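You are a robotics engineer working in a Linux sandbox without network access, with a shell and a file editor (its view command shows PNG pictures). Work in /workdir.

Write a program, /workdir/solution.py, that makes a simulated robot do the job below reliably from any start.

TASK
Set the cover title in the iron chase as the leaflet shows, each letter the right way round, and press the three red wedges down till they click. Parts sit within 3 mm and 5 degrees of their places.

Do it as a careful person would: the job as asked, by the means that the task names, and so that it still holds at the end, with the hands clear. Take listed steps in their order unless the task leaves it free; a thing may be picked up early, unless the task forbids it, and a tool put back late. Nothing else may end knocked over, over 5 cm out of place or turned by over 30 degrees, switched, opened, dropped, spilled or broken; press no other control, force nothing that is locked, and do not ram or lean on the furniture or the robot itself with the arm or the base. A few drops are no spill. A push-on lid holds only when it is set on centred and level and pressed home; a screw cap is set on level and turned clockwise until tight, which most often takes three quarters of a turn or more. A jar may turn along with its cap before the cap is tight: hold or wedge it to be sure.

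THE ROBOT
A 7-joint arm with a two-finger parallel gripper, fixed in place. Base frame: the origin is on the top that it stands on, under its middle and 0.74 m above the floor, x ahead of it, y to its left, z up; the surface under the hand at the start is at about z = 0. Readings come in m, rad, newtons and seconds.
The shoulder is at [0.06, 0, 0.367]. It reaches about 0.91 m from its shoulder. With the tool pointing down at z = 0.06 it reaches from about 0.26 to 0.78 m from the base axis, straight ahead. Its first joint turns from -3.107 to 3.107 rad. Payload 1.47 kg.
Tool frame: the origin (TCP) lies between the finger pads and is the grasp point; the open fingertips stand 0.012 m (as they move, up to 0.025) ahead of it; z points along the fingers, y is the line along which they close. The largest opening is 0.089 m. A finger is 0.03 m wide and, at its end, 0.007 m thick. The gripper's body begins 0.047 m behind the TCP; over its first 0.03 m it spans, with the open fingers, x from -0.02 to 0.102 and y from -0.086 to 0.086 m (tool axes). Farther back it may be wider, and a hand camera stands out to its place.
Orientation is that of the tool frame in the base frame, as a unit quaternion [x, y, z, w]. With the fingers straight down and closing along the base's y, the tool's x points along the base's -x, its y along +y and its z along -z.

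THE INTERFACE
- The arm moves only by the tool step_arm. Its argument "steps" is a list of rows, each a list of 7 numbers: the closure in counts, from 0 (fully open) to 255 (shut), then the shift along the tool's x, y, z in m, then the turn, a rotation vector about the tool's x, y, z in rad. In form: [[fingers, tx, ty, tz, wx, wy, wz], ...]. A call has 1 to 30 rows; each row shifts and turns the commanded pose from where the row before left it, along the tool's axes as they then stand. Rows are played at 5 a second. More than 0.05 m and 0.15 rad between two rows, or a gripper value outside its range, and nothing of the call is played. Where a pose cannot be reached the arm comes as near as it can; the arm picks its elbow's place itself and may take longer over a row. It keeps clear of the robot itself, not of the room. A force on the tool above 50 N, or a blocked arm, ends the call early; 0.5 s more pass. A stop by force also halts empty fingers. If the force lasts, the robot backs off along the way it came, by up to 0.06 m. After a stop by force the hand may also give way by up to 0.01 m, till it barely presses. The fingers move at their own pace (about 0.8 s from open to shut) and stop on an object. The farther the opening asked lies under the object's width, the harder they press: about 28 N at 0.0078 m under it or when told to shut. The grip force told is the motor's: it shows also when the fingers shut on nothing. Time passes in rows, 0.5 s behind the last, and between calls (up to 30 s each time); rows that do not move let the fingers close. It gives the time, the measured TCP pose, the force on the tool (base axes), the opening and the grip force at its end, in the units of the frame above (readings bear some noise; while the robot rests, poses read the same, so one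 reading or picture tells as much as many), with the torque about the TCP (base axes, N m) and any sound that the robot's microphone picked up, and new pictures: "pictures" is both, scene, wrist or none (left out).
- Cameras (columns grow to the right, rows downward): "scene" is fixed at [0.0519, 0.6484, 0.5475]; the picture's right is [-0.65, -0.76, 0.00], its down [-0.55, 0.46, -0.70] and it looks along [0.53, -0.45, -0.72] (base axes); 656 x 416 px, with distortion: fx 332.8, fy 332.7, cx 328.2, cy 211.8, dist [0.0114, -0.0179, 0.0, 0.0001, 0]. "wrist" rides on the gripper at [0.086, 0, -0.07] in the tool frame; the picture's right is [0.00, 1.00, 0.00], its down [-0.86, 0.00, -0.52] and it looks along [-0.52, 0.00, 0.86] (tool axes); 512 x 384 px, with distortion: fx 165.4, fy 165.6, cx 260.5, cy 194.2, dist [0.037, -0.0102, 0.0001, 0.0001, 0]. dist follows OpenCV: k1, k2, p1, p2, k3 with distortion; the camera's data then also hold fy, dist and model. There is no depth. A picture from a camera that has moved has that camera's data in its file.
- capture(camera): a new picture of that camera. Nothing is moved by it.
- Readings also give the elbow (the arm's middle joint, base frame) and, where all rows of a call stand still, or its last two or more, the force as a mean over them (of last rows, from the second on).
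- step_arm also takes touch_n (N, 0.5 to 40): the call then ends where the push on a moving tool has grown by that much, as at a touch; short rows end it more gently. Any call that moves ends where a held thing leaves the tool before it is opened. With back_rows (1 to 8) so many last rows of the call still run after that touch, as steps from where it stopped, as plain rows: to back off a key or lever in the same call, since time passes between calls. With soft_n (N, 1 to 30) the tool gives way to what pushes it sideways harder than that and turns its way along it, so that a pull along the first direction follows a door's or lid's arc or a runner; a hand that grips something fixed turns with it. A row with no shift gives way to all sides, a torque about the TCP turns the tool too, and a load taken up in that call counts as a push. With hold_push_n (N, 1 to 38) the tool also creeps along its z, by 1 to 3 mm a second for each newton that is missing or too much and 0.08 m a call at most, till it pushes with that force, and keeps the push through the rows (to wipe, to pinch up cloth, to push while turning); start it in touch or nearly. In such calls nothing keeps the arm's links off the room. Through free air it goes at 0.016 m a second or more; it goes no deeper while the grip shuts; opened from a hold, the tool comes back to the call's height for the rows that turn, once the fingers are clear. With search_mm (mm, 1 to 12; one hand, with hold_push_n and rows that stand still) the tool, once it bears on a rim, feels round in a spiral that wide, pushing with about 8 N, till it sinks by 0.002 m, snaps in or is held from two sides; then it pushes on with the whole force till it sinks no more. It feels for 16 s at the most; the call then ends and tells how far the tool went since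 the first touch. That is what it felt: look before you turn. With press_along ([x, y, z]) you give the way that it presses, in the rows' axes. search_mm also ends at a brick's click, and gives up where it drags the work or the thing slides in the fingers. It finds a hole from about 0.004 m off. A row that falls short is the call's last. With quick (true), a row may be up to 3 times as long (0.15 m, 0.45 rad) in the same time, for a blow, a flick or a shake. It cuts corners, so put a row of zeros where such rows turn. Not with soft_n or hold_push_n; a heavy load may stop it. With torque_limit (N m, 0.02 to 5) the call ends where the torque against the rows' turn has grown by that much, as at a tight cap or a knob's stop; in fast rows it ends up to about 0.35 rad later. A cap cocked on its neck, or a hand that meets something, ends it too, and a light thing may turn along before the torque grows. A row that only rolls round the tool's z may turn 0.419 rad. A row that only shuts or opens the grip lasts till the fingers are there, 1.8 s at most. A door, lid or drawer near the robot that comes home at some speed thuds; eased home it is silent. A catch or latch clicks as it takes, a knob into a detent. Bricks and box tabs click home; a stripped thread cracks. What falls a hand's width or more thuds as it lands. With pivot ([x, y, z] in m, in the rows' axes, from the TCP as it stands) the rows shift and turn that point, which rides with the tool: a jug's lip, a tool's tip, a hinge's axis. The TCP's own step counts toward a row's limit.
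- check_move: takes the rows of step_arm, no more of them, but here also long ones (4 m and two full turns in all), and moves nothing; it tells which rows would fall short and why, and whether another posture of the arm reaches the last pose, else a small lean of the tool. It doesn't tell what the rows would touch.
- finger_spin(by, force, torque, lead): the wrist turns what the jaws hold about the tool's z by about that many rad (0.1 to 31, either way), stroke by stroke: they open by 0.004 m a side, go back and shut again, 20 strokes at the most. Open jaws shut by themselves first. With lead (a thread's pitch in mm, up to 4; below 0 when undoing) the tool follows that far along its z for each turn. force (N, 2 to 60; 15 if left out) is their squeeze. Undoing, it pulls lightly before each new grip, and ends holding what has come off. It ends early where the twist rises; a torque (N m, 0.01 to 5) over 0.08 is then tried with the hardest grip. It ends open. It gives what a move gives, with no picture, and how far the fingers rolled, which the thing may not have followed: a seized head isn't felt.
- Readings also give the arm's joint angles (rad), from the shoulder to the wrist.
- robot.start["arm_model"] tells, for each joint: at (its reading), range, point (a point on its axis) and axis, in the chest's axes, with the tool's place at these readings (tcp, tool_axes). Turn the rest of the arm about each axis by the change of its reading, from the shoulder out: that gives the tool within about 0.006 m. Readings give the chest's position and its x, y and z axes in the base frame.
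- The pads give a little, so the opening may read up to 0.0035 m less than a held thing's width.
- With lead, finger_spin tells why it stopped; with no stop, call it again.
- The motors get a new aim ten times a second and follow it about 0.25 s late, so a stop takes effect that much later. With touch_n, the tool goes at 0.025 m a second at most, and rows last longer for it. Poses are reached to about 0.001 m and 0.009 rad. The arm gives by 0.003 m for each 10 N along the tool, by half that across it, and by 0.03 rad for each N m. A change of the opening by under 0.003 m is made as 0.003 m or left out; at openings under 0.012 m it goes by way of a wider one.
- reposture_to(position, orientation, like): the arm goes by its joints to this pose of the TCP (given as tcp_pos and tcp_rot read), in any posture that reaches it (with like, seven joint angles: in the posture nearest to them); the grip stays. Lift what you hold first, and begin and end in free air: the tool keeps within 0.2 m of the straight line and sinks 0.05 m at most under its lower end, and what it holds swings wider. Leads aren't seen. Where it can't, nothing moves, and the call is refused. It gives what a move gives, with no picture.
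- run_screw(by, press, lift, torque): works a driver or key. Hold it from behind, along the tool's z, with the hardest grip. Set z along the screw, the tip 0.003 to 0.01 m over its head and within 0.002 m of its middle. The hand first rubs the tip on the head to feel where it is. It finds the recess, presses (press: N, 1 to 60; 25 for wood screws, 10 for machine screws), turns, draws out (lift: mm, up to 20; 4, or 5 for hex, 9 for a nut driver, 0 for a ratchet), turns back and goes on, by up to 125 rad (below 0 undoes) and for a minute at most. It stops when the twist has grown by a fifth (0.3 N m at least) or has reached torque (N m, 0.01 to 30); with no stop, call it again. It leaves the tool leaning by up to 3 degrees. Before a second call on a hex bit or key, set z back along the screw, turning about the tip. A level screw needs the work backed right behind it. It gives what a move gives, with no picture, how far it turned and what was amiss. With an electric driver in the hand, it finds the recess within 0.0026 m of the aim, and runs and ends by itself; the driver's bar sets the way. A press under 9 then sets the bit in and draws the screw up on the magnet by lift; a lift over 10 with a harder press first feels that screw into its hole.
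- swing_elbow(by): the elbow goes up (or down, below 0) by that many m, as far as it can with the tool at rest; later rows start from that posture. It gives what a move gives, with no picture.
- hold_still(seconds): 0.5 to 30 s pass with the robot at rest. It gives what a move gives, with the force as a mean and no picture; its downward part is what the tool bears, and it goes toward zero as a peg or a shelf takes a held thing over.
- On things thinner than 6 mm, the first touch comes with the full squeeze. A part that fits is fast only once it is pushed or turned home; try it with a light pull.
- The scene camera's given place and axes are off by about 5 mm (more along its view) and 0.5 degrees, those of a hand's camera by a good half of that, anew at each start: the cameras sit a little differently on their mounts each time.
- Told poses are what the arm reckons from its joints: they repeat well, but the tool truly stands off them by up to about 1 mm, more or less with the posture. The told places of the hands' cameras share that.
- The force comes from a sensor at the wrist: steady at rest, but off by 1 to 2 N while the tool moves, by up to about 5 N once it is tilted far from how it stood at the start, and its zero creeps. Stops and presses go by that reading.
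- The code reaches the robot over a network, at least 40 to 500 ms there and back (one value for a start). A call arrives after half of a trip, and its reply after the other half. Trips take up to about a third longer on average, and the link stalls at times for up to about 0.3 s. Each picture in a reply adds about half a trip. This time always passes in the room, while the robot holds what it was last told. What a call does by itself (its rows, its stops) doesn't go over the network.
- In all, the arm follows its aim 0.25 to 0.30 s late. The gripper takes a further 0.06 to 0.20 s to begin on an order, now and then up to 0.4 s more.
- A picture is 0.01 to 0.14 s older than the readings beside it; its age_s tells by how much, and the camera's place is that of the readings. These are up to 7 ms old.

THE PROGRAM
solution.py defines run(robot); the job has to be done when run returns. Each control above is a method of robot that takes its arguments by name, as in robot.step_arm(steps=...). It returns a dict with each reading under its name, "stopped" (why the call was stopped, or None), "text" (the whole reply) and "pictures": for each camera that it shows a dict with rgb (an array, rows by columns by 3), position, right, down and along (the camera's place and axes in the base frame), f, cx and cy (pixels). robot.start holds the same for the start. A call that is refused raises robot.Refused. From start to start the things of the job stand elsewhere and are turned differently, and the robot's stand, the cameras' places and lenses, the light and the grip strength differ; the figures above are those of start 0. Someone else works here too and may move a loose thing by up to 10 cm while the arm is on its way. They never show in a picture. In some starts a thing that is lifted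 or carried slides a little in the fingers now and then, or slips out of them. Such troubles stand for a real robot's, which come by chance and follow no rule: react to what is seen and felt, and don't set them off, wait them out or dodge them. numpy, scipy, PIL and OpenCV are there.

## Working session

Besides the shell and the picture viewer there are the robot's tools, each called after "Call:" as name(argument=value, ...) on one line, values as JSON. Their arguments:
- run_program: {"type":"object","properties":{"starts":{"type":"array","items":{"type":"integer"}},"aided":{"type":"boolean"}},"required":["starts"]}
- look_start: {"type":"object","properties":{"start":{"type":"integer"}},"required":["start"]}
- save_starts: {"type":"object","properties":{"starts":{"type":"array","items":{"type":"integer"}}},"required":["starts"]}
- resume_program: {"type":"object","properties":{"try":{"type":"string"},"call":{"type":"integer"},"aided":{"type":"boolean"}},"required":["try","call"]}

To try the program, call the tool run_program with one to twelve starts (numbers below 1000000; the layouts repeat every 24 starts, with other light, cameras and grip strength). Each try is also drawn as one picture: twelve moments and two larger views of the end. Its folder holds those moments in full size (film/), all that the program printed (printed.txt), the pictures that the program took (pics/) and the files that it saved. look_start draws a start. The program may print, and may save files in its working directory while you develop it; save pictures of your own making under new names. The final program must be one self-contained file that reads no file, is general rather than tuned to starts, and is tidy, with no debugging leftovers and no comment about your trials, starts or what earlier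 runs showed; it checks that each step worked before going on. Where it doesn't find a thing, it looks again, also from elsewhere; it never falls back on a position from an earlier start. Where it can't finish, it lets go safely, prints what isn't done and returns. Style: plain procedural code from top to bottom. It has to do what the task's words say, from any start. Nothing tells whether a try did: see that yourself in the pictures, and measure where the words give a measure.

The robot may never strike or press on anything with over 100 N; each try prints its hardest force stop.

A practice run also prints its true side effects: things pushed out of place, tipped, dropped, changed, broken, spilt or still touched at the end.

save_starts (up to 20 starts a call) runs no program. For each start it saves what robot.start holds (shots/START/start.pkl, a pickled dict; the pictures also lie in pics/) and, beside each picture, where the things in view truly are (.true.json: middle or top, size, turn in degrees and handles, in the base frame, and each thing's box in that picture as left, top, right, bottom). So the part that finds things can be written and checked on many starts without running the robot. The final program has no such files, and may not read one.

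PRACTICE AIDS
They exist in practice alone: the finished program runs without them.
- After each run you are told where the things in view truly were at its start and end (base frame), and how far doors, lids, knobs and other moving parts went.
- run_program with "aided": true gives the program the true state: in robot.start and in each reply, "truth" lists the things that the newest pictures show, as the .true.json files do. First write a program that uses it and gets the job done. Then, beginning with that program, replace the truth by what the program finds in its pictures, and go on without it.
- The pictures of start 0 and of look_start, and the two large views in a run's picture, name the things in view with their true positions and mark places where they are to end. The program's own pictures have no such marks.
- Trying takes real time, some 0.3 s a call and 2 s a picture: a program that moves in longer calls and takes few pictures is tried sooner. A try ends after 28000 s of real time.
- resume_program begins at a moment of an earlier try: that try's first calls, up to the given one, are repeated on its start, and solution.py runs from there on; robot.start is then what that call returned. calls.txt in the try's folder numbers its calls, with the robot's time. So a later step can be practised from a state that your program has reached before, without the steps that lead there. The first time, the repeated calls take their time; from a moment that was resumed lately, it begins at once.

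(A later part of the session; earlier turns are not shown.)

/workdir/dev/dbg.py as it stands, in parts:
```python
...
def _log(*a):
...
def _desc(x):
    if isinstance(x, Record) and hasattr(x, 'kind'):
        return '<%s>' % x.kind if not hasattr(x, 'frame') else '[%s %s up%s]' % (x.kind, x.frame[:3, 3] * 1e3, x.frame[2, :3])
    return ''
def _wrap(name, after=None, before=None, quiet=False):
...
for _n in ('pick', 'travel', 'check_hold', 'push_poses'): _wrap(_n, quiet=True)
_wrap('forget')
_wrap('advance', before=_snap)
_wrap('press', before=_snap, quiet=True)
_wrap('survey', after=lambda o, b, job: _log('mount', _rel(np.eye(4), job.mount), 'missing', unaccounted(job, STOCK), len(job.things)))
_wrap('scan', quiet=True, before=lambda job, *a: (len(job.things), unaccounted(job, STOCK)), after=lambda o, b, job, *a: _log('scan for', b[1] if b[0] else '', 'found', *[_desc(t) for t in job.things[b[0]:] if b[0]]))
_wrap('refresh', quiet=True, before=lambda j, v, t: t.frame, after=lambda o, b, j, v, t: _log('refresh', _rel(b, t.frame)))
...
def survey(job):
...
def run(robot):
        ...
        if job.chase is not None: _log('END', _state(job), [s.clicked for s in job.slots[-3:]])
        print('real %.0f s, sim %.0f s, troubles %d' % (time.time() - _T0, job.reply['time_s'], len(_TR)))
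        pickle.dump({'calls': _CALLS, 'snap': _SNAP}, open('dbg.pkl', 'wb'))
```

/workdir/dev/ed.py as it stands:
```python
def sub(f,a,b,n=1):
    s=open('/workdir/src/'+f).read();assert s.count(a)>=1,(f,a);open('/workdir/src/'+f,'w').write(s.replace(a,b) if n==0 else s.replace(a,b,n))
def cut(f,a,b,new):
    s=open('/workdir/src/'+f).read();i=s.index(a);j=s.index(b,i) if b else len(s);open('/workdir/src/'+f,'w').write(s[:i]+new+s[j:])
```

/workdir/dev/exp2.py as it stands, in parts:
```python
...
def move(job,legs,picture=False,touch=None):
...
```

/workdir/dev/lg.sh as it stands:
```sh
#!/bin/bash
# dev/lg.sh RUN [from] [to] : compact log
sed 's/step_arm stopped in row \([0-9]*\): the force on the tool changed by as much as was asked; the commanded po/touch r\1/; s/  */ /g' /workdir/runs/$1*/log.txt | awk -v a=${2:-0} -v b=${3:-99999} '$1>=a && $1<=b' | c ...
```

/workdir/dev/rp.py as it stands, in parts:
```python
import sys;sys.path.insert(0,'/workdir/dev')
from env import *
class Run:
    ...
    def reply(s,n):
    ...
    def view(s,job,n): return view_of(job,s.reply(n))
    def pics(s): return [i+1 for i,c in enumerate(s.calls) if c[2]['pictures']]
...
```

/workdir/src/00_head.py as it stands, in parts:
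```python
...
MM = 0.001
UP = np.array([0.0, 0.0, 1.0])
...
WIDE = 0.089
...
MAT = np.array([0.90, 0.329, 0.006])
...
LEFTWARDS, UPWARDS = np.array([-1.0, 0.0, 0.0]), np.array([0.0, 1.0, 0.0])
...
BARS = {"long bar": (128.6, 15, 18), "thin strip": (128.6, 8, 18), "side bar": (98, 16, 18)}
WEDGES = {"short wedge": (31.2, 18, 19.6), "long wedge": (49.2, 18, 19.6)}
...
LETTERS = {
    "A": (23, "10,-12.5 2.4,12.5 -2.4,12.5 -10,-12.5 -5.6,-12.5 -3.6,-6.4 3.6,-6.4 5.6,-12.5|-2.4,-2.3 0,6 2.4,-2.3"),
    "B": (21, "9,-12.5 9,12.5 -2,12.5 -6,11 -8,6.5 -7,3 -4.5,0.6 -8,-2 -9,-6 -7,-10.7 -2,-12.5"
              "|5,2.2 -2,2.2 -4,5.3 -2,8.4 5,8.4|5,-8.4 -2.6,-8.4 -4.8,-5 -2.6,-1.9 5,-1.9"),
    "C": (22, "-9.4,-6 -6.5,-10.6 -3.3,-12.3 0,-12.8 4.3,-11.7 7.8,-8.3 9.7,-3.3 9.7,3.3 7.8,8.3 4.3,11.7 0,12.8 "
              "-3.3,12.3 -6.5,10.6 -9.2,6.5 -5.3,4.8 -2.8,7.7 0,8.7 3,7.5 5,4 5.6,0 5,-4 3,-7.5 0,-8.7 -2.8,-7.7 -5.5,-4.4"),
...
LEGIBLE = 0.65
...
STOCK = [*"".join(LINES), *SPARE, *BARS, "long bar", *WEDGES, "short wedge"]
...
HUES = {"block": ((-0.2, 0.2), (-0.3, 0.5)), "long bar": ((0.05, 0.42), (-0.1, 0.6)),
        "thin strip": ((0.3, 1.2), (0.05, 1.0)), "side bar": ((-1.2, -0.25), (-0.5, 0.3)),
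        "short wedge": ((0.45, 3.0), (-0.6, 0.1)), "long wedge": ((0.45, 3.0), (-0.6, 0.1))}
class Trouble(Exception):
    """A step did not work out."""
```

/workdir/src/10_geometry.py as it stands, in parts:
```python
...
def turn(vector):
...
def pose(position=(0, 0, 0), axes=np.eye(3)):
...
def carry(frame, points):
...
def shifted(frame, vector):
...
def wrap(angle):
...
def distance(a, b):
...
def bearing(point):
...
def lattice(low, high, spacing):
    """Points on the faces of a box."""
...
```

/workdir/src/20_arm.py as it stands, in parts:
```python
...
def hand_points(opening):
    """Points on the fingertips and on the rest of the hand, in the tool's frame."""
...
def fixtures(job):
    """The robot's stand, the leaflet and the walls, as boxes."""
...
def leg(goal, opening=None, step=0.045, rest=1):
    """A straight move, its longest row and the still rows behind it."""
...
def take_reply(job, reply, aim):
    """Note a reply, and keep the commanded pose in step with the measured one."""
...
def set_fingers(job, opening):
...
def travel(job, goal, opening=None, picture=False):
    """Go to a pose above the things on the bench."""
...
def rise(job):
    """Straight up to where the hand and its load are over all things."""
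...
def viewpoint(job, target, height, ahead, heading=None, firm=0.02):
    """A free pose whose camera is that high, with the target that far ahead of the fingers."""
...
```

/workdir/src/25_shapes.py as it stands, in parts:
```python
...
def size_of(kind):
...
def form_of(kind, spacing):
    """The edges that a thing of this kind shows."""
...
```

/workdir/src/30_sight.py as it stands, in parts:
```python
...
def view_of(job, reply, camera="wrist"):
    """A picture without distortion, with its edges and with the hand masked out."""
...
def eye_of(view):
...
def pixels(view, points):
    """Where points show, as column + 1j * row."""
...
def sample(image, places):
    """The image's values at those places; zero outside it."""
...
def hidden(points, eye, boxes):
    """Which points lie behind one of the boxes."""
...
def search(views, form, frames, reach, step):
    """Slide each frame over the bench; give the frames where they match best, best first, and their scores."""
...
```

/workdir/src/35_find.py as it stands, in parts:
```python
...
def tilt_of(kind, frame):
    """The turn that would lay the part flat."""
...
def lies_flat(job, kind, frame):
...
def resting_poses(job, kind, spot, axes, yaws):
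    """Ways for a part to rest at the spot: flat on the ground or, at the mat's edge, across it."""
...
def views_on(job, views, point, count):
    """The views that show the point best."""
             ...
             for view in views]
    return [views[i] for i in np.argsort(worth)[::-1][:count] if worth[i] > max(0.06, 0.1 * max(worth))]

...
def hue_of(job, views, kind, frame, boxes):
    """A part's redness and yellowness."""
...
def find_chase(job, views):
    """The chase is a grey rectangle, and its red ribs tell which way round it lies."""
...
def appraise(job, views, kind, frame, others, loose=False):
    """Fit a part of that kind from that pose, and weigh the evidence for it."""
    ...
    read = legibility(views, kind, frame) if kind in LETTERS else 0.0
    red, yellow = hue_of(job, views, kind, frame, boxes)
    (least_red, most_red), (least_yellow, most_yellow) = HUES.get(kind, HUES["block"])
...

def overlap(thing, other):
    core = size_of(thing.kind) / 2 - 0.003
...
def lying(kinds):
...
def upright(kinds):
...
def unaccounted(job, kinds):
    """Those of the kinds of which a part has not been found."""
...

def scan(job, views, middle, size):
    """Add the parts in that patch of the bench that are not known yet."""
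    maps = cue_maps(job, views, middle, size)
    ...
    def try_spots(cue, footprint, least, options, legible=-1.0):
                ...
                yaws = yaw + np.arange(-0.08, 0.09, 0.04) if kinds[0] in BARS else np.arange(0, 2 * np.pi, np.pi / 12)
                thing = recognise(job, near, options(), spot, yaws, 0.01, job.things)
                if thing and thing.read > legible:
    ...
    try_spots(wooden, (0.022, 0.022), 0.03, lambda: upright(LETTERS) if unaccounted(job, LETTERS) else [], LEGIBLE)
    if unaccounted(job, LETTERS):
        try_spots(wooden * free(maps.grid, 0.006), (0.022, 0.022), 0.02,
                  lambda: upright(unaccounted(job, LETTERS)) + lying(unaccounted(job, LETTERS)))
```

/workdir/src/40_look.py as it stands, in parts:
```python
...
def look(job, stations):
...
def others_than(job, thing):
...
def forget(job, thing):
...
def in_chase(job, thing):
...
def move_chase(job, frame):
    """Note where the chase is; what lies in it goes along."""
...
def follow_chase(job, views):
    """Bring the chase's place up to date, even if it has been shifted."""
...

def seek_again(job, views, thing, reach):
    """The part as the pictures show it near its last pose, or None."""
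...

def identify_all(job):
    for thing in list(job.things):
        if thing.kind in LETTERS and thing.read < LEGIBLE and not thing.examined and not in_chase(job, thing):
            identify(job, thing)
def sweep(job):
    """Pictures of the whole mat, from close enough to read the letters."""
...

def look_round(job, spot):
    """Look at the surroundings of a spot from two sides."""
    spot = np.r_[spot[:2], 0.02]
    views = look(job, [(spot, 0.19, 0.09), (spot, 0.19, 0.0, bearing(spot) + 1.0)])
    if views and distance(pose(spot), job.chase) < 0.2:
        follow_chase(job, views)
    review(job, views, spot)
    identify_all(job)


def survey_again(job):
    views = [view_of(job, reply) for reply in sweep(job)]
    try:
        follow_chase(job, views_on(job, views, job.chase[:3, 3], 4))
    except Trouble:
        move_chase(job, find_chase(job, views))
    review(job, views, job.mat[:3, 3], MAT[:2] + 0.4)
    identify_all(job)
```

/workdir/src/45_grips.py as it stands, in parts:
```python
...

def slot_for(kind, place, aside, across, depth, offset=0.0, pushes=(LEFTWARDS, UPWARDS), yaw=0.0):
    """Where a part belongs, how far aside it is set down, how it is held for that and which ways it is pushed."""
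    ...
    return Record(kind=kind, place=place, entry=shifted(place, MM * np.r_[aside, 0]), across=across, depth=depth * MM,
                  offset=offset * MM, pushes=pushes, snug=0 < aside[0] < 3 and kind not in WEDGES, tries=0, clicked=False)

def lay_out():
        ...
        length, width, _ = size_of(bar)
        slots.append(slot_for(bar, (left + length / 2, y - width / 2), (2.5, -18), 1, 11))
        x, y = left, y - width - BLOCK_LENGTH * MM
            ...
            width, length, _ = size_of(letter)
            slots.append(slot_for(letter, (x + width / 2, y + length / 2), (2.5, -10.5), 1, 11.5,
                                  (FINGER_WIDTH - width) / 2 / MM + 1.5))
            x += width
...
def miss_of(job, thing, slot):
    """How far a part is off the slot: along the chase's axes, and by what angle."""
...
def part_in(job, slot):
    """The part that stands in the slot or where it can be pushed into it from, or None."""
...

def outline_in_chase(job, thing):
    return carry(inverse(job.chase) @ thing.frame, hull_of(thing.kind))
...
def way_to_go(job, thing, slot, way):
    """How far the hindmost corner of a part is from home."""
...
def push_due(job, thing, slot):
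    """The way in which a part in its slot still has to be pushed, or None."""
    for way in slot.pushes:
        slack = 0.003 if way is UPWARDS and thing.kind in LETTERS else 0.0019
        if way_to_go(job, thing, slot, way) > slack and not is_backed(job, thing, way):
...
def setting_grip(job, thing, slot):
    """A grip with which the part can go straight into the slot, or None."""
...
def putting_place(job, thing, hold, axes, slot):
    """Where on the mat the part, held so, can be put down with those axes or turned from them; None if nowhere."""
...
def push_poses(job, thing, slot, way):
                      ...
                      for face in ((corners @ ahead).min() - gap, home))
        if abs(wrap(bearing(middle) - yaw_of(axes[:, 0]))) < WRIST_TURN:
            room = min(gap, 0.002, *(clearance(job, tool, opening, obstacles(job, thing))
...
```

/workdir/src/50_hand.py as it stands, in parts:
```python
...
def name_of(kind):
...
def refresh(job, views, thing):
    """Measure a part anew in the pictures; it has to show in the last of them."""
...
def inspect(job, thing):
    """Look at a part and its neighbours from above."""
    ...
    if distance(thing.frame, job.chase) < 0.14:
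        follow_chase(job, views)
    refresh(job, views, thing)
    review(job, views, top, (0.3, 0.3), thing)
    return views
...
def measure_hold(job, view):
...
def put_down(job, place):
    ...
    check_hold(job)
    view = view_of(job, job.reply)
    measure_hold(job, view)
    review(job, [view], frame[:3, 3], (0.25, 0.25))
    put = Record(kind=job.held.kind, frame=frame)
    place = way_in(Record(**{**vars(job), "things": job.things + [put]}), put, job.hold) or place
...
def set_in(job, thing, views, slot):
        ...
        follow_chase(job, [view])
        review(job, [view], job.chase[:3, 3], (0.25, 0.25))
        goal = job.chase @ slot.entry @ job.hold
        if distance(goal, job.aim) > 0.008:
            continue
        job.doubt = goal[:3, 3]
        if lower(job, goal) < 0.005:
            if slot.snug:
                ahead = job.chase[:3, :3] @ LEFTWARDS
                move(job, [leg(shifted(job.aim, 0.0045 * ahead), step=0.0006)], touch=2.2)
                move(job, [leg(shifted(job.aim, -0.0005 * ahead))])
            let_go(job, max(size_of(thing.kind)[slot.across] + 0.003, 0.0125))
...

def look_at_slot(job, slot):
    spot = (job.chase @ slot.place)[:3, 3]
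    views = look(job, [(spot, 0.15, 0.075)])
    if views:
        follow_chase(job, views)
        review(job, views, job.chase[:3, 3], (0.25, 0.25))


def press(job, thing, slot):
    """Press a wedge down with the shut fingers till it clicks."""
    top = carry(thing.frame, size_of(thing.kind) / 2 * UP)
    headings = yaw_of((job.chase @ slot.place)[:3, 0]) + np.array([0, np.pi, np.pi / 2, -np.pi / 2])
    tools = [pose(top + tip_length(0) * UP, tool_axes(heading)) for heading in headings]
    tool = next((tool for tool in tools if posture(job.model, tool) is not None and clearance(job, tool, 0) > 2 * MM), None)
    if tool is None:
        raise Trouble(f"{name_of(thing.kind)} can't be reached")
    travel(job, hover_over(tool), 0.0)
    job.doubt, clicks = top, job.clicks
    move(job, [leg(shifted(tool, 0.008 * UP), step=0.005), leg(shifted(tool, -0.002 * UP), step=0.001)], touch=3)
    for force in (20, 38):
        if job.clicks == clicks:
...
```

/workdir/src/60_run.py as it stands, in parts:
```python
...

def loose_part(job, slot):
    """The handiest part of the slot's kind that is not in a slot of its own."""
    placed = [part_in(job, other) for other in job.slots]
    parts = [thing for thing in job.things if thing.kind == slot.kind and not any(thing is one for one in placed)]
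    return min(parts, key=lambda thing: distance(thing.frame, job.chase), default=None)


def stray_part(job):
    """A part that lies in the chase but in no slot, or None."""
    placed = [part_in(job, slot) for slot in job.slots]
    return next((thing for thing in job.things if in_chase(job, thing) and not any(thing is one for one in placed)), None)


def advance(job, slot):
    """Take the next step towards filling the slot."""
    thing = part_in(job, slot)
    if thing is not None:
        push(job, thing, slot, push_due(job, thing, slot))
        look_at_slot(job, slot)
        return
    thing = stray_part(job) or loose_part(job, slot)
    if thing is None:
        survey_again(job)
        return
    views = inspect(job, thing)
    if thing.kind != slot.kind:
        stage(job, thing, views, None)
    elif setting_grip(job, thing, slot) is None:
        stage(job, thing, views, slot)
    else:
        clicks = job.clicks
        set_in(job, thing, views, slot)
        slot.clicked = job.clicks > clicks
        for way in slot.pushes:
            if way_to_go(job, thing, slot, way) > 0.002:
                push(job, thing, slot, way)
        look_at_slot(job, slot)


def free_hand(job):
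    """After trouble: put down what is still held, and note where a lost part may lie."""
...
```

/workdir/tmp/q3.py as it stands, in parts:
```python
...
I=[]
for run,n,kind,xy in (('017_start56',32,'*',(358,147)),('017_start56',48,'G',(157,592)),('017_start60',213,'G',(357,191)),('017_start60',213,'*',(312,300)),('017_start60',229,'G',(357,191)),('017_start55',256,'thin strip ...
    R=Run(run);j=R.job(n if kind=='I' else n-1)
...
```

```bash
cd /workdir; PYTHONPATH=dev python - <<'E'
from ed import *
# ---- finding
cut('35_find.py',"    red, yellow = hue_of(job, views, kind, frame, boxes)","def overlap",'''    hue, ranges = hue_of(job, views, kind, frame, boxes), np.array(HUES.get(kind, HUES["block"]))
    off_colour = np.abs(hue - np.clip(hue, *ranges.T)).max()
    merit = (match - 0.3) * seen * (1 + max(read, 0) ** 2) * (1 if firm else 0.9)
    return Record(kind=kind, frame=frame, match=match, seen=seen, read=read, off_colour=off_colour, merit=merit,
                  real=match > 0.45 and seen > 12 and off_colour < 0.15, examined=False)


def candidates(job, views, options, spot, yaws, reach, others):
    """The parts that could explain the spot, out of the options (kind and way of lying); the best first."""
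    trials = []
    for kind, axes in options:
        frames = resting_poses(job, kind, spot, axes, yaws)
        form = form_of(kind, 0.007 if kind in BARS else 0.004)
        trials += [(score, kind, frame) for score, frame in search(views[:3], form, frames, reach, 0.002)[:3]]
    trials.sort(key=lambda trial: -trial[0])
    found = [appraise(job, views, kind, frame, others) for _, kind, frame in trials[:8]]
    found.sort(key=lambda thing: -thing.merit)
    found += [appraise(job, views, thing.kind, thing.frame, others, loose=True) for thing in found[:2]]
    return sorted((thing for thing in found if thing.real), key=lambda thing: -thing.merit)


def recognise(job, views, options, spot, yaws, reach):
    """The best of the candidates that has its kind's colour and is none of the known parts, or None."""
    return next((thing for thing in candidates(job, views, options, spot, yaws, reach, job.things)
                 if thing.off_colour == 0 and thing.match > 0.5
                 and not any(overlap(thing, other) for other in job.things)), None)


''')
sub('35_find.py','''def scan(job, views, middle, size):
    """Add the parts in that patch of the bench that are not known yet."""''','''def scan(job, views, middle, size, thorough=True):
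    """Add the parts in that patch of the bench that are not known yet; if thorough, also blocks that can't be read."""''')
sub('35_find.py',"yaws, 0.01, job.things)","yaws, 0.01)")
sub('35_find.py',"    if unaccounted(job, LETTERS):\n        try_spots","    if thorough and unaccounted(job, LETTERS):\n        try_spots")
# ---- tracking
cut('40_look.py',"def seek_again","def identify_all",'''def shows(job, view, thing):
    """Whether the picture has the part from near by and from well above."""
    eye, middle = eye_of(view)[:3, 3], thing.frame[:3, 3]
    points = carry(thing.frame, lattice(-size_of(thing.kind) / 2, size_of(thing.kind) / 2, 0.015))
    share = (sample(view.free, pixels(view, points)) * ~hidden(points, eye, fixtures(job))).mean()
    return np.linalg.norm(eye - middle) < min(0.26, (eye - middle)[2] / 0.6) and share > (0.7 if thing.kind in BARS else 0.95)


def seek_again(job, views, thing, reach):
    """The part as the pictures show it near its last pose, or None."""
    spot, level = thing.frame[:3, 3], turn(tilt_of(thing.kind, thing.frame)) @ thing.frame[:3, :3]
    others = others_than(job, thing)
    found = [appraise(job, views, thing.kind, thing.frame, others),
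             *candidates(job, views, [(thing.kind, level)], spot, np.arange(-0.2, 0.21, 0.05), reach, others)]
    return max((one for one in found if one.real), key=lambda one: one.merit, default=None)


def review(job, views, middle, size, thorough=False, left_out=None):
    """Check the loose parts against new pictures, and look in that patch for those that are missing."""
    placed = [part_in(job, slot) for slot in job.slots] + [left_out]
    for thing in [thing for thing in job.things if not any(thing is one for one in placed)]:
        near = views_on(job, [view for view in views if shows(job, view, thing)], thing.frame[:3, 3], 4)
        if near:
            again = appraise(job, near, thing.kind, thing.frame, others_than(job, thing))
            again = again if again.real and again.match > 0.55 else seek_again(job, near, thing, 0.008)
            if again is None or thing.read > LEGIBLE and again.read < 0.3:
                forget(job, thing)
            elif lies_flat(job, thing.kind, thing.frame):
                thing.frame = again.frame
    if unaccounted(job, STOCK):
        scan(job, views, middle, size, thorough)


def read_form(job, views):
    """Measure the chase and the parts that have been set in it; tell for each slot in view whether its part showed."""
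    follow_chase(job, views)
    shown = []
    for slot in job.slots:
        thing = part_in(job, slot)
        if thing is None and not (slot.begun and unaccounted(job, [slot.kind])):
            continue
        expected = thing or Record(kind=slot.kind, frame=job.chase @ slot.place)
        near = views_on(job, [view for view in views if shows(job, view, expected)], expected.frame[:3, 3], 3)
        if near:
            found = seek_again(job, near, expected, 0.004 if slot.kind not in LETTERS else 0.014)
            good = found is not None and (found.read > 0.5 or slot.kind not in LETTERS)
            if good and thing is not None:
                thing.frame = found.frame
            elif good:
                job.things.append(found)
            shown.append((slot, good))
    return shown


def identify(job, thing):
    """Read a block that does not show its face upwards, from all sides."""
    spot = thing.frame[:3, 3]
    views = look(job, [(spot, 0.14, -0.02, bearing(spot) + swerve, 0.2) for swerve in (-2.3, -0.8, 0.8, 2.3)])
    forget(job, thing)
    options = upright(LETTERS) + lying(unaccounted(job, LETTERS))
    found = recognise(job, views, options, spot, np.arange(0, 2 * np.pi, np.pi / 12), 0.008)
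    if found and (found.read > 0.5 or found.frame[2, 2] < -0.85):
        found.examined = True
        job.things.append(found)


''')
sub('40_look.py',"and not thing.examined and not in_chase(job, thing):","and not thing.examined and not is_placed(job, thing):")
sub('40_look.py',"""    placed = [part_in(job, slot) for slot in job.slots] + [left_out]
    for thing in [thing for thing in job.things if not any(thing is one for one in placed)]:""","""    for thing in [thing for thing in others_than(job, left_out) if not is_placed(job, thing)]:""")
cut('40_look.py',"def look_round",None,'''def look_round(job, spot):
    """Look at the surroundings of a spot from two sides."""
    spot = np.r_[spot[:2], 0.02]
    views = look(job, [(spot, 0.19, 0.07), (spot, 0.19, 0.03, bearing(spot) + 1.0)])
    if views and distance(pose(spot), job.chase) < 0.15:
        for slot, good in read_form(job, views):
            if not good and distance(pose(spot), job.chase @ slot.place) < 0.04:
                forget(job, part_in(job, slot))
    review(job, views, spot, (0.4, 0.4), thorough=True)
    identify_all(job)


def look_at_form(job):
    """Pictures of the chase's four quarters."""
    return look(job, [(carry(job.chase, (x, y, 0.01)), 0.17, 0.07) for x, y in product((-0.04, 0.04), (0.025, -0.025))])


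def survey_again(job):
    views = [view_of(job, reply) for reply in sweep(job)]
    try:
        follow_chase(job, views_on(job, views, job.chase[:3, 3], 4))
    except Trouble:
        move_chase(job, find_chase(job, views))
    views += look_at_form(job)
    read_form(job, views[-4:])
    review(job, views, job.mat[:3, 3], MAT[:2] + 0.4, thorough=True)
    identify_all(job)
''')
sub('35_find.py',"[:count] if worth[i]","[:count] if worth[i]")
# ---- slots
sub('45_grips.py',"pushes=(LEFTWARDS, UPWARDS), yaw=0.0):","pushes=(LEFTWARDS, UPWARDS), yaw=0.0, snug=False):")
sub('45_grips.py',"snug=0 < aside[0] < 3 and kind not in WEDGES, tries=0,","snug=snug, tries=0, begun=False,")
sub('45_grips.py',"(2.5, -18), 1, 11))","(3, -18), 1, 11, snug=True))")
sub('45_grips.py',"(2.5, -10.5), 1, 11.5,","(4, -10.5), 1, 11.5,")
sub('45_grips.py',"/ 2 / MM + 1.5))","/ 2 / MM + 1.5, snug=True))")
sub('45_grips.py',"def outline_in_chase",'''def is_placed(job, thing):
    return in_chase(job, thing) and any(thing is part_in(job, slot) for slot in job.slots if slot.kind == thing.kind)


def outline_in_chase''')
sub('45_grips.py',"else 0.0019","else 0.0022")
sub('45_grips.py',"""        if abs(wrap(bearing(middle)""","""        end = shifted(end, 0.0005 * job.chase[:3, :3] @ (way - LEFTWARDS - UPWARDS))
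        if abs(wrap(bearing(middle)""")
# ---- hand
sub('50_hand.py',"""        follow_chase(job, views)
    refresh(job, views, thing)
    review(job, views, top, (0.3, 0.3), thing)""","""        follow_chase(job, views)
    refresh(job, views, thing)
    review(job, views, top, (0.3, 0.3), left_out=thing)""")
sub('50_hand.py',"""    view = view_of(job, job.reply)
    measure_hold(job, view)
    review(job, [view], frame[:3, 3], (0.25, 0.25))
""","""    measure_hold(job, view_of(job, job.reply))
""")
sub('50_hand.py',"""        review(job, [view], job.chase[:3, 3], (0.25, 0.25))
""","")
sub('50_hand.py',"job.doubt = goal[:3, 3]\n","job.doubt, slot.begun = goal[:3, 3], True\n")
sub('50_hand.py',"0.0045 * ahead), step=0.0006)], touch=2.2)","0.0025 * ahead), step=0.001, rest=0),\n                           leg(shifted(job.aim, 0.006 * ahead), step=0.0006)], touch=2.2)")
sub('50_hand.py',"-0.0005 * ahead))])","-0.001 * ahead), step=0.0005)])")
cut('50_hand.py',"def look_at_slot","def press",'''def look_at_slot(job, slot):
    """See that the part stands in its slot, and where its neighbours are."""
    job.doubt = (job.chase @ slot.place)[:3, 3]
    views = look(job, [(job.doubt, 0.15, 0.075)])
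    if not views or not any(good for one, good in read_form(job, views) if one is slot):
        raise Trouble(f"{name_of(slot.kind)} does not show in its place")


def set_down_here(job):
    """Lower whatever the hand holds till it bears, and let go of it."""
    job.doubt = job.held.frame[:3, 3]
    forget(job, job.held)
    tips = carry(job.aim, hand_points(round(job.reply["opening"], 3))[0])
    move(job, [leg(shifted(job.aim, -tips[:, 2].min() * UP), step=0.002)], touch=3)
    job.held = None
    set_fingers(job, job.reply["opening"] + 0.01)
    rise(job)


''')
cut('60_run.py',"def loose_part",None,'''def loose_part(job, slot):
    """The handiest part of the slot's kind that is not in a slot of its own."""
    parts = [thing for thing in job.things if thing.kind == slot.kind and not is_placed(job, thing)]
    return min(parts, key=lambda thing: distance(thing.frame, job.chase), default=None)


def stray_part(job):
    """A part that lies in the chase but in no slot, or None."""
    return next((thing for thing in job.things if in_chase(job, thing) and not is_placed(job, thing)), None)


def advance(job, slot):
    """Take the next step towards filling the slot."""
    thing = part_in(job, slot)
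    if thing is not None and stray_part(job) is None:
        push(job, thing, slot, push_due(job, thing, slot))
        look_at_slot(job, slot)
        return
    thing = stray_part(job) or loose_part(job, slot)
    if thing is None:
        survey_again(job)
        return
    views = inspect(job, thing)
    if thing.kind != slot.kind or part_in(job, slot) is not None:
        stage(job, thing, views, None)
    elif setting_grip(job, thing, slot) is None:
        stage(job, thing, views, slot)
    else:
        clicks = job.clicks
        set_in(job, thing, views, slot)
        slot.clicked = job.clicks > clicks
        for way in slot.pushes:
            if way_to_go(job, thing, slot, way) > 0.003:
                push(job, thing, slot, way)
        look_at_slot(job, slot)


def free_hand(job):
    """After trouble: put down what is still held, and note where a lost part may lie."""
    take_reply(job, job.robot.hold_still(seconds=0.5), job.aim)
    if job.held is not None and job.reply["opening"] < 0.003:
        job.doubt = job.held.frame[:3, 3]
        forget(job, job.held)
        job.held = None
    rise(job)
    if job.held is not None:
        level = turn(tilt_of(job.held.kind, job.held.frame)) @ job.held.frame[:3, :3]
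        place = putting_place(job, job.held, job.hold, level, None)
        if place is not None:
            travel(job, place.hover)
        set_down_here(job)


def recover(job):
    """Free the hand and look at the place where something went wrong."""
    for _ in range(4):
        try:
            free_hand(job)
            if job.doubt is not None:
                look_round(job, job.doubt)
            break
        except Trouble:
            continue
    job.doubt = None
    if job.held is not None:
        raise Trouble("the hand can't be freed")


def set_form(job):
    """Fill the slots in their order, look the form over, and only then put the wedges in and press them."""
    checked = False
    while True:
        slot = next((slot for slot in job.slots if not is_set(job, slot)), None)
        wedge = next((slot for slot in job.slots if slot.kind in WEDGES and not slot.clicked and slot.presses < 3), None)
        due = slot or wedge
        if due is None:
            return
        due.tries += 1
        if due.tries > 14:
            raise Trouble(f"{name_of(due.kind)} could not be got into its place")
        job.doubt = None
        try:
            if due.kind in WEDGES and not checked:
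                read_form(job, look_at_form(job))
                checked = True
            elif slot:
                advance(job, slot)
            else:
                press(job, part_in(job, wedge), wedge)
        except Trouble:
            recover(job)


def faults(job):
    """What is not as the leaflet shows it, by a last look at the chase."""
    shown = [slot for slot, good in read_form(job, look_at_form(job)) if good]
    for slot in job.slots:
        thing = part_in(job, slot)
        if thing is None or not any(slot is one for one in shown):
            yield f"{name_of(slot.kind)} is not seen in its place"
            continue
        miss, angle = miss_of(job, thing, slot)
        if np.linalg.norm(miss) > 0.003 or angle > np.radians(5):
            yield f"{name_of(slot.kind)} is off by {np.linalg.norm(miss) / MM:.1f} mm and {np.degrees(angle):.0f} degrees"
        if slot.kind in WEDGES and not slot.clicked:
            yield f"{name_of(slot.kind)} has not clicked"


def withdraw(job):
    """End with the hand empty and well above the bench."""
    if job.held is not None:
        set_down_here(job)
    rise(job)
    travel(job, viewpoint(job, job.mat[:3, 3], 0.32, 0.05), WIDE)


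def run(robot):
    job = begin(robot)
    try:
        survey(job)
        set_form(job)
    except Trouble as trouble:
        print(f"Stopped: {trouble}.")
    try:
        withdraw(job)
        undone = list(faults(job)) if job.chase is not None else ["no part is set"]
        print(f"Not done: {'; '.join(undone)}." if undone else "The title is set and the wedges have clicked.")
        withdraw(job)
    except Trouble as trouble:
        print(f"The result could not be checked: {trouble}.")
''')
sub('45_grips.py',"begun=False,","begun=False, presses=0,")
sub('50_hand.py',"    job.doubt, clicks = top, job.clicks\n","    job.doubt, clicks = top, job.clicks\n    slot.presses += 1\n")
E
grep -n "views_on" -A6 src/35_find.py | head -12
python - <<'E'
s=open('/workdir/dev/dbg.py').read()
s=s.replace("_wrap('forget')","""_wrap('forget')
_wrap('set_down_here')
_wrap('read_form', quiet=True, after=lambda o, b, j, v: _log('form', ' '.join('%s%s' % (s.kind[:2], (np.r_[miss_of(j, part_in(j, s), s)[0][:2] * 1e3, np.degrees(miss_of(j, part_in(j, s), s)[1])] if part_in(j, s) else 'OUT') if g else 'UNSEEN') for s, g in o if not g or not part_in(j, s) or np.linalg.norm(miss_of(j, part_in(j, s), s)[0]) > 0.0015 or len(v) > 2), '(%d)' % len(o)))""")
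s=s.replace("before=lambda job, *a: (len","before=lambda job, *a, **k: (len").replace("after=lambda o, b, job, *a: _log('scan","after=lambda o, b, job, *a, **k: _log('scan")
s=s.replace("return '<%s>' % x.kind if not hasattr(x, 'frame') else '[%s %s up%s]' % (x.kind, x.frame[:3, 3] * 1e3, x.frame[2, :3])","return '<%s>' % x.kind if not hasattr(x, 'frame') else '[%s %s%s m%.2f r%.2f]' % (x.kind, x.frame[:3, 3] * 1e3, ' up%s' % x.frame[2, :3] if x.frame[2, 2] < 0.99 else '', getattr(x, 'match', 0), getattr(x, 'read', 0))")
s=s.replace("print('real %.0f s, sim","print('cpu %.0f' % time.process_time(), 'real %.0f s, sim")
open('/workdir/dev/dbg.py','w').write(s)
E
python dev/build.py dbg
cat > tmp/q4.py <<'E'
import sys;sys.path.insert(0,'/workdir/dev')
from rp import *
for run in ('017_start55','017_start60'):
    R=Run(run)
    for n in sorted(R.snap):
        if n not in R.pics() or n<30 or n>(253 if '55' in run else 229): continue
        j=R.job(n)
        for s in j.slots: s.begun=s.tries>0; s.pushes=tuple(LEFTWARDS if w[0] else UPWARDS for w in s.pushes)
        v=R.view(j,n)
        if distance(eye_of(v),j.chase)>0.15: continue
        t0=time.process_time();o=read_form(j,[v])
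        print(n,'%.1fs'%(time.process_time()-t0),' '.join('%s%s'%(s.kind[:2],np.round(miss_of(j,part_in(j,s),s)[0][:2]*1e3,1) if g and part_in(j,s) else 'X') for s,g in o).replace('  ',' ').replace('[ ','['))
E
export OMP_NUM_THREADS=1 OPENBLAS_NUM_THREADS=1; python tmp/q4.py
```

```text
127:def views_on(job, views, point, count):
128-    """The views that show the point best."""
129-    ring = point + corners_of((0.03, 0.03, 0.01))
130-    worth = [sharpness(view, point) * (sample(view.free, pixels(view, ring))
131-                                       * ~hidden(ring, eye_of(view)[:3, 3], fixtures(job))).mean() ** 2
132-             for view in views]
133-    return [views[i] for i in np.argsort(worth)[::-1][:count] if worth[i] > max(0.06, 0.1 * max(worth))]
--
191:    views = views_on(job, views, spot, 4)
192-    frame = search(views, form_of("chase", 0.008), frames, 0.045, 0.003)[0][1]
193-    frame = fit(views, form_of("chase", 0.004), frame, level_prior(CHASE_LEVEL), spreads=(3, 2, 1.2))
194-    ribs = np.c_[RIBS, np.zeros(len(RIBS))]
1980 lines
41 0.1s lo[0.5 0.3]
66 0.2s lo[-0.1 0.1] N[-0.1 0.3]
82 0.3s lo[0.3 -0.1] N[0.1 0.1] E[0.8 0.1]
98 0.4s lo[0.3 -0.1] N[-0.2 -0.2] E[-0.5 -0.1] D[0.2 -0.1]
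115 0.6s lo[0.4 -0. ] N[-0.3 -0.1] E[-0.1 0.1] D[-0.2 0. ] R[0.4 0.1]
131 0.7s lo[0.4 0.2] N[-0.5 0.2] E[-0.3 0.2] D[0. 0.2] R[0.3 0.2] A[0.2 0.4]
147 0.8s lo[-0.  0.1] N[-0.8 -0.2] E[-0.5 -0.6] D[-0.2 -1. ] R[0.9 -1.8] A[4. -2.] G[5.1 0.1]
152 0.8s lo[-0.4 0.1] N[-1.8 -0.9] E[-0.8 -0.8] D[-0.4 -1.2] R[-0.4 -2.3] A[-0.4 -2.5] G[0. -0.3]
168 0.7s lo[-0.4 0.1] E[0.3 0.2] D[0.3 0.2] R[0.4 0.2] A[0.5 0.2] G[0.6 0.2] th[0.5 0.3]
189 0.9s lo[-0.2 0.4] N[-0.6 0.5] E[-0.6 0.5] D[-0.2 0.4] R[0.2 0.5] A[0.2 0.8] G[0.9 0.7] th[-0.6 0.7] *[-0.5 0.6]
205 1.0s lo[-0.3 0.2] N[0. 0.5] E[-0.5 0.4] D[-0.3 0.3] R[0.1 0.4] A[0.2 0.6] G[0.8 0.6] th[-0.  0.8] *[-0.5 0.6] Y[-0.3 0.5]
221 1.0s lo[-0.3 0.2] D[0.3 0.3] R[0.4 0.3] A[0.7 0.4] G[0.8 0.4] th[0.6 0.5] *[0.1 0.6] Y[0.2 0.4] R[0. 0.4]
237 0.8s A[0.5 0.3] G[0.6 0.3] th[0.6 0.4] *[-0.  0.4] Y[0.4 0.2] R[0.2 0.2] A[0.3 0.4]
253 1.7s lo[-0.3 0.1] N[-0.6 0.4] E[-0.3 0.6] D[-0.3 0.4] R[-0.2 0.4] A[-0.  0.7] G[0.4 0.5] th[0.2 0.7] *[-0.6 -0. ] Y[-0.2 -1.1] R[-0.4 -1.9] A[3. 0.3] I[4.4 0.6]
32 0.1s lo[0.2 -0.2]
57 0.2s lo[-0.1 0.3] N[0.2 0.6]
73 0.3s lo[0.1 0.2] N[0.3 0.3] E[-0.1 0.4]
89 0.4s lo[0.2 0.2] N[0.2 0.2] E[0.1 0.2] D[0.5 0.3]
106 0.5s lo[0.3 0.1] N[-0.3 0.1] E[-0.3 -0.1] D[-0. -0.2] R[0.1 0.2]
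122 0.7s lo[0.5 0. ] N[-0.4 0.1] E[-0.3 -0.2] D[0.1 -0.3] R[0.5 0.1] A[0.4 0.2]
147 0.8s lo[0.4 0.1] N[-0.9 0. ] E[-0.5 -0.1] D[-0.1 -0.3] R[0.3 0. ] A[0.2 0.2] G[0.6 0.2]
163 0.9s lo[0.3 0.3] N[-0.  0.5] E[-0.1 0.6] D[0. 0.4] R[0.1 0.4] A[0. 0.6] G[0.6 0.6] th[0.2 0.4]
179 1.1s lo[-0.3 -0.6] N[0.3 -0.3] E[0.1 -0.3] D[0.4 -0.3] R[0.6 -0.3] A[0.3 -0.2] G[1. -0.2] th[-0.1 -0.3] *[0.2 -0.3]
195 1.3s lo[-0.2 -0.4] N[0. -0.3] E[-0.4 -0.3] D[-0.1 -0.4] R[0.3 -0.2] A[0.3 0.1] G[0.9 -0. ] th[-0.2 -0.1] *[0. -0.3] Y[0.3 -0.4]
212 1.4s lo[0.1 -0.6] N[0.3 -0.4] E[-0.3 -0.4] D[-0.3 -0.5] R[0.1 -0.5] A[0.3 -0.2] G[0.8 -0.3] th[0. -0.2] *[-0. -0.4] Y[0.2 -0.7] R[0.1 -0.4]
229 1.5s lo[0.2 -0.7] N[-0.2 -0.4] E[-0.1 -0.3] D[-0.2 -0.5] R[0.1 -0.4] A[0.1 -0.1] G[0.6 -0.2] th[0.4 -0.1] *[-0.3 -0.5] Y[0.3 -0.8] R[0.1 -0.6] A[0.5 -0.2]
```

```bash
cd /workdir
cat > dev/sum.sh <<'E'
#!/bin/bash
# dev/sum.sh RUNPREFIX : troubles of each try
for d in /workdir/runs/$1*; do b=$(basename $d); echo "== $b: $(head -c 300 $d/printed.txt | tr '\n' ' ')"; /workdir/dev/lg.sh $b | grep -E "TROUBLE|forget|found \[|reach|blocked|Error|UNSEEN|OUT|missing \['|left the" | sed 's/TROUBLE in/T/' | cut -c1-${3:-120} | head -${2:-8}; done
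E
chmod +x dev/sum.sh
```

```text
(no output)
```

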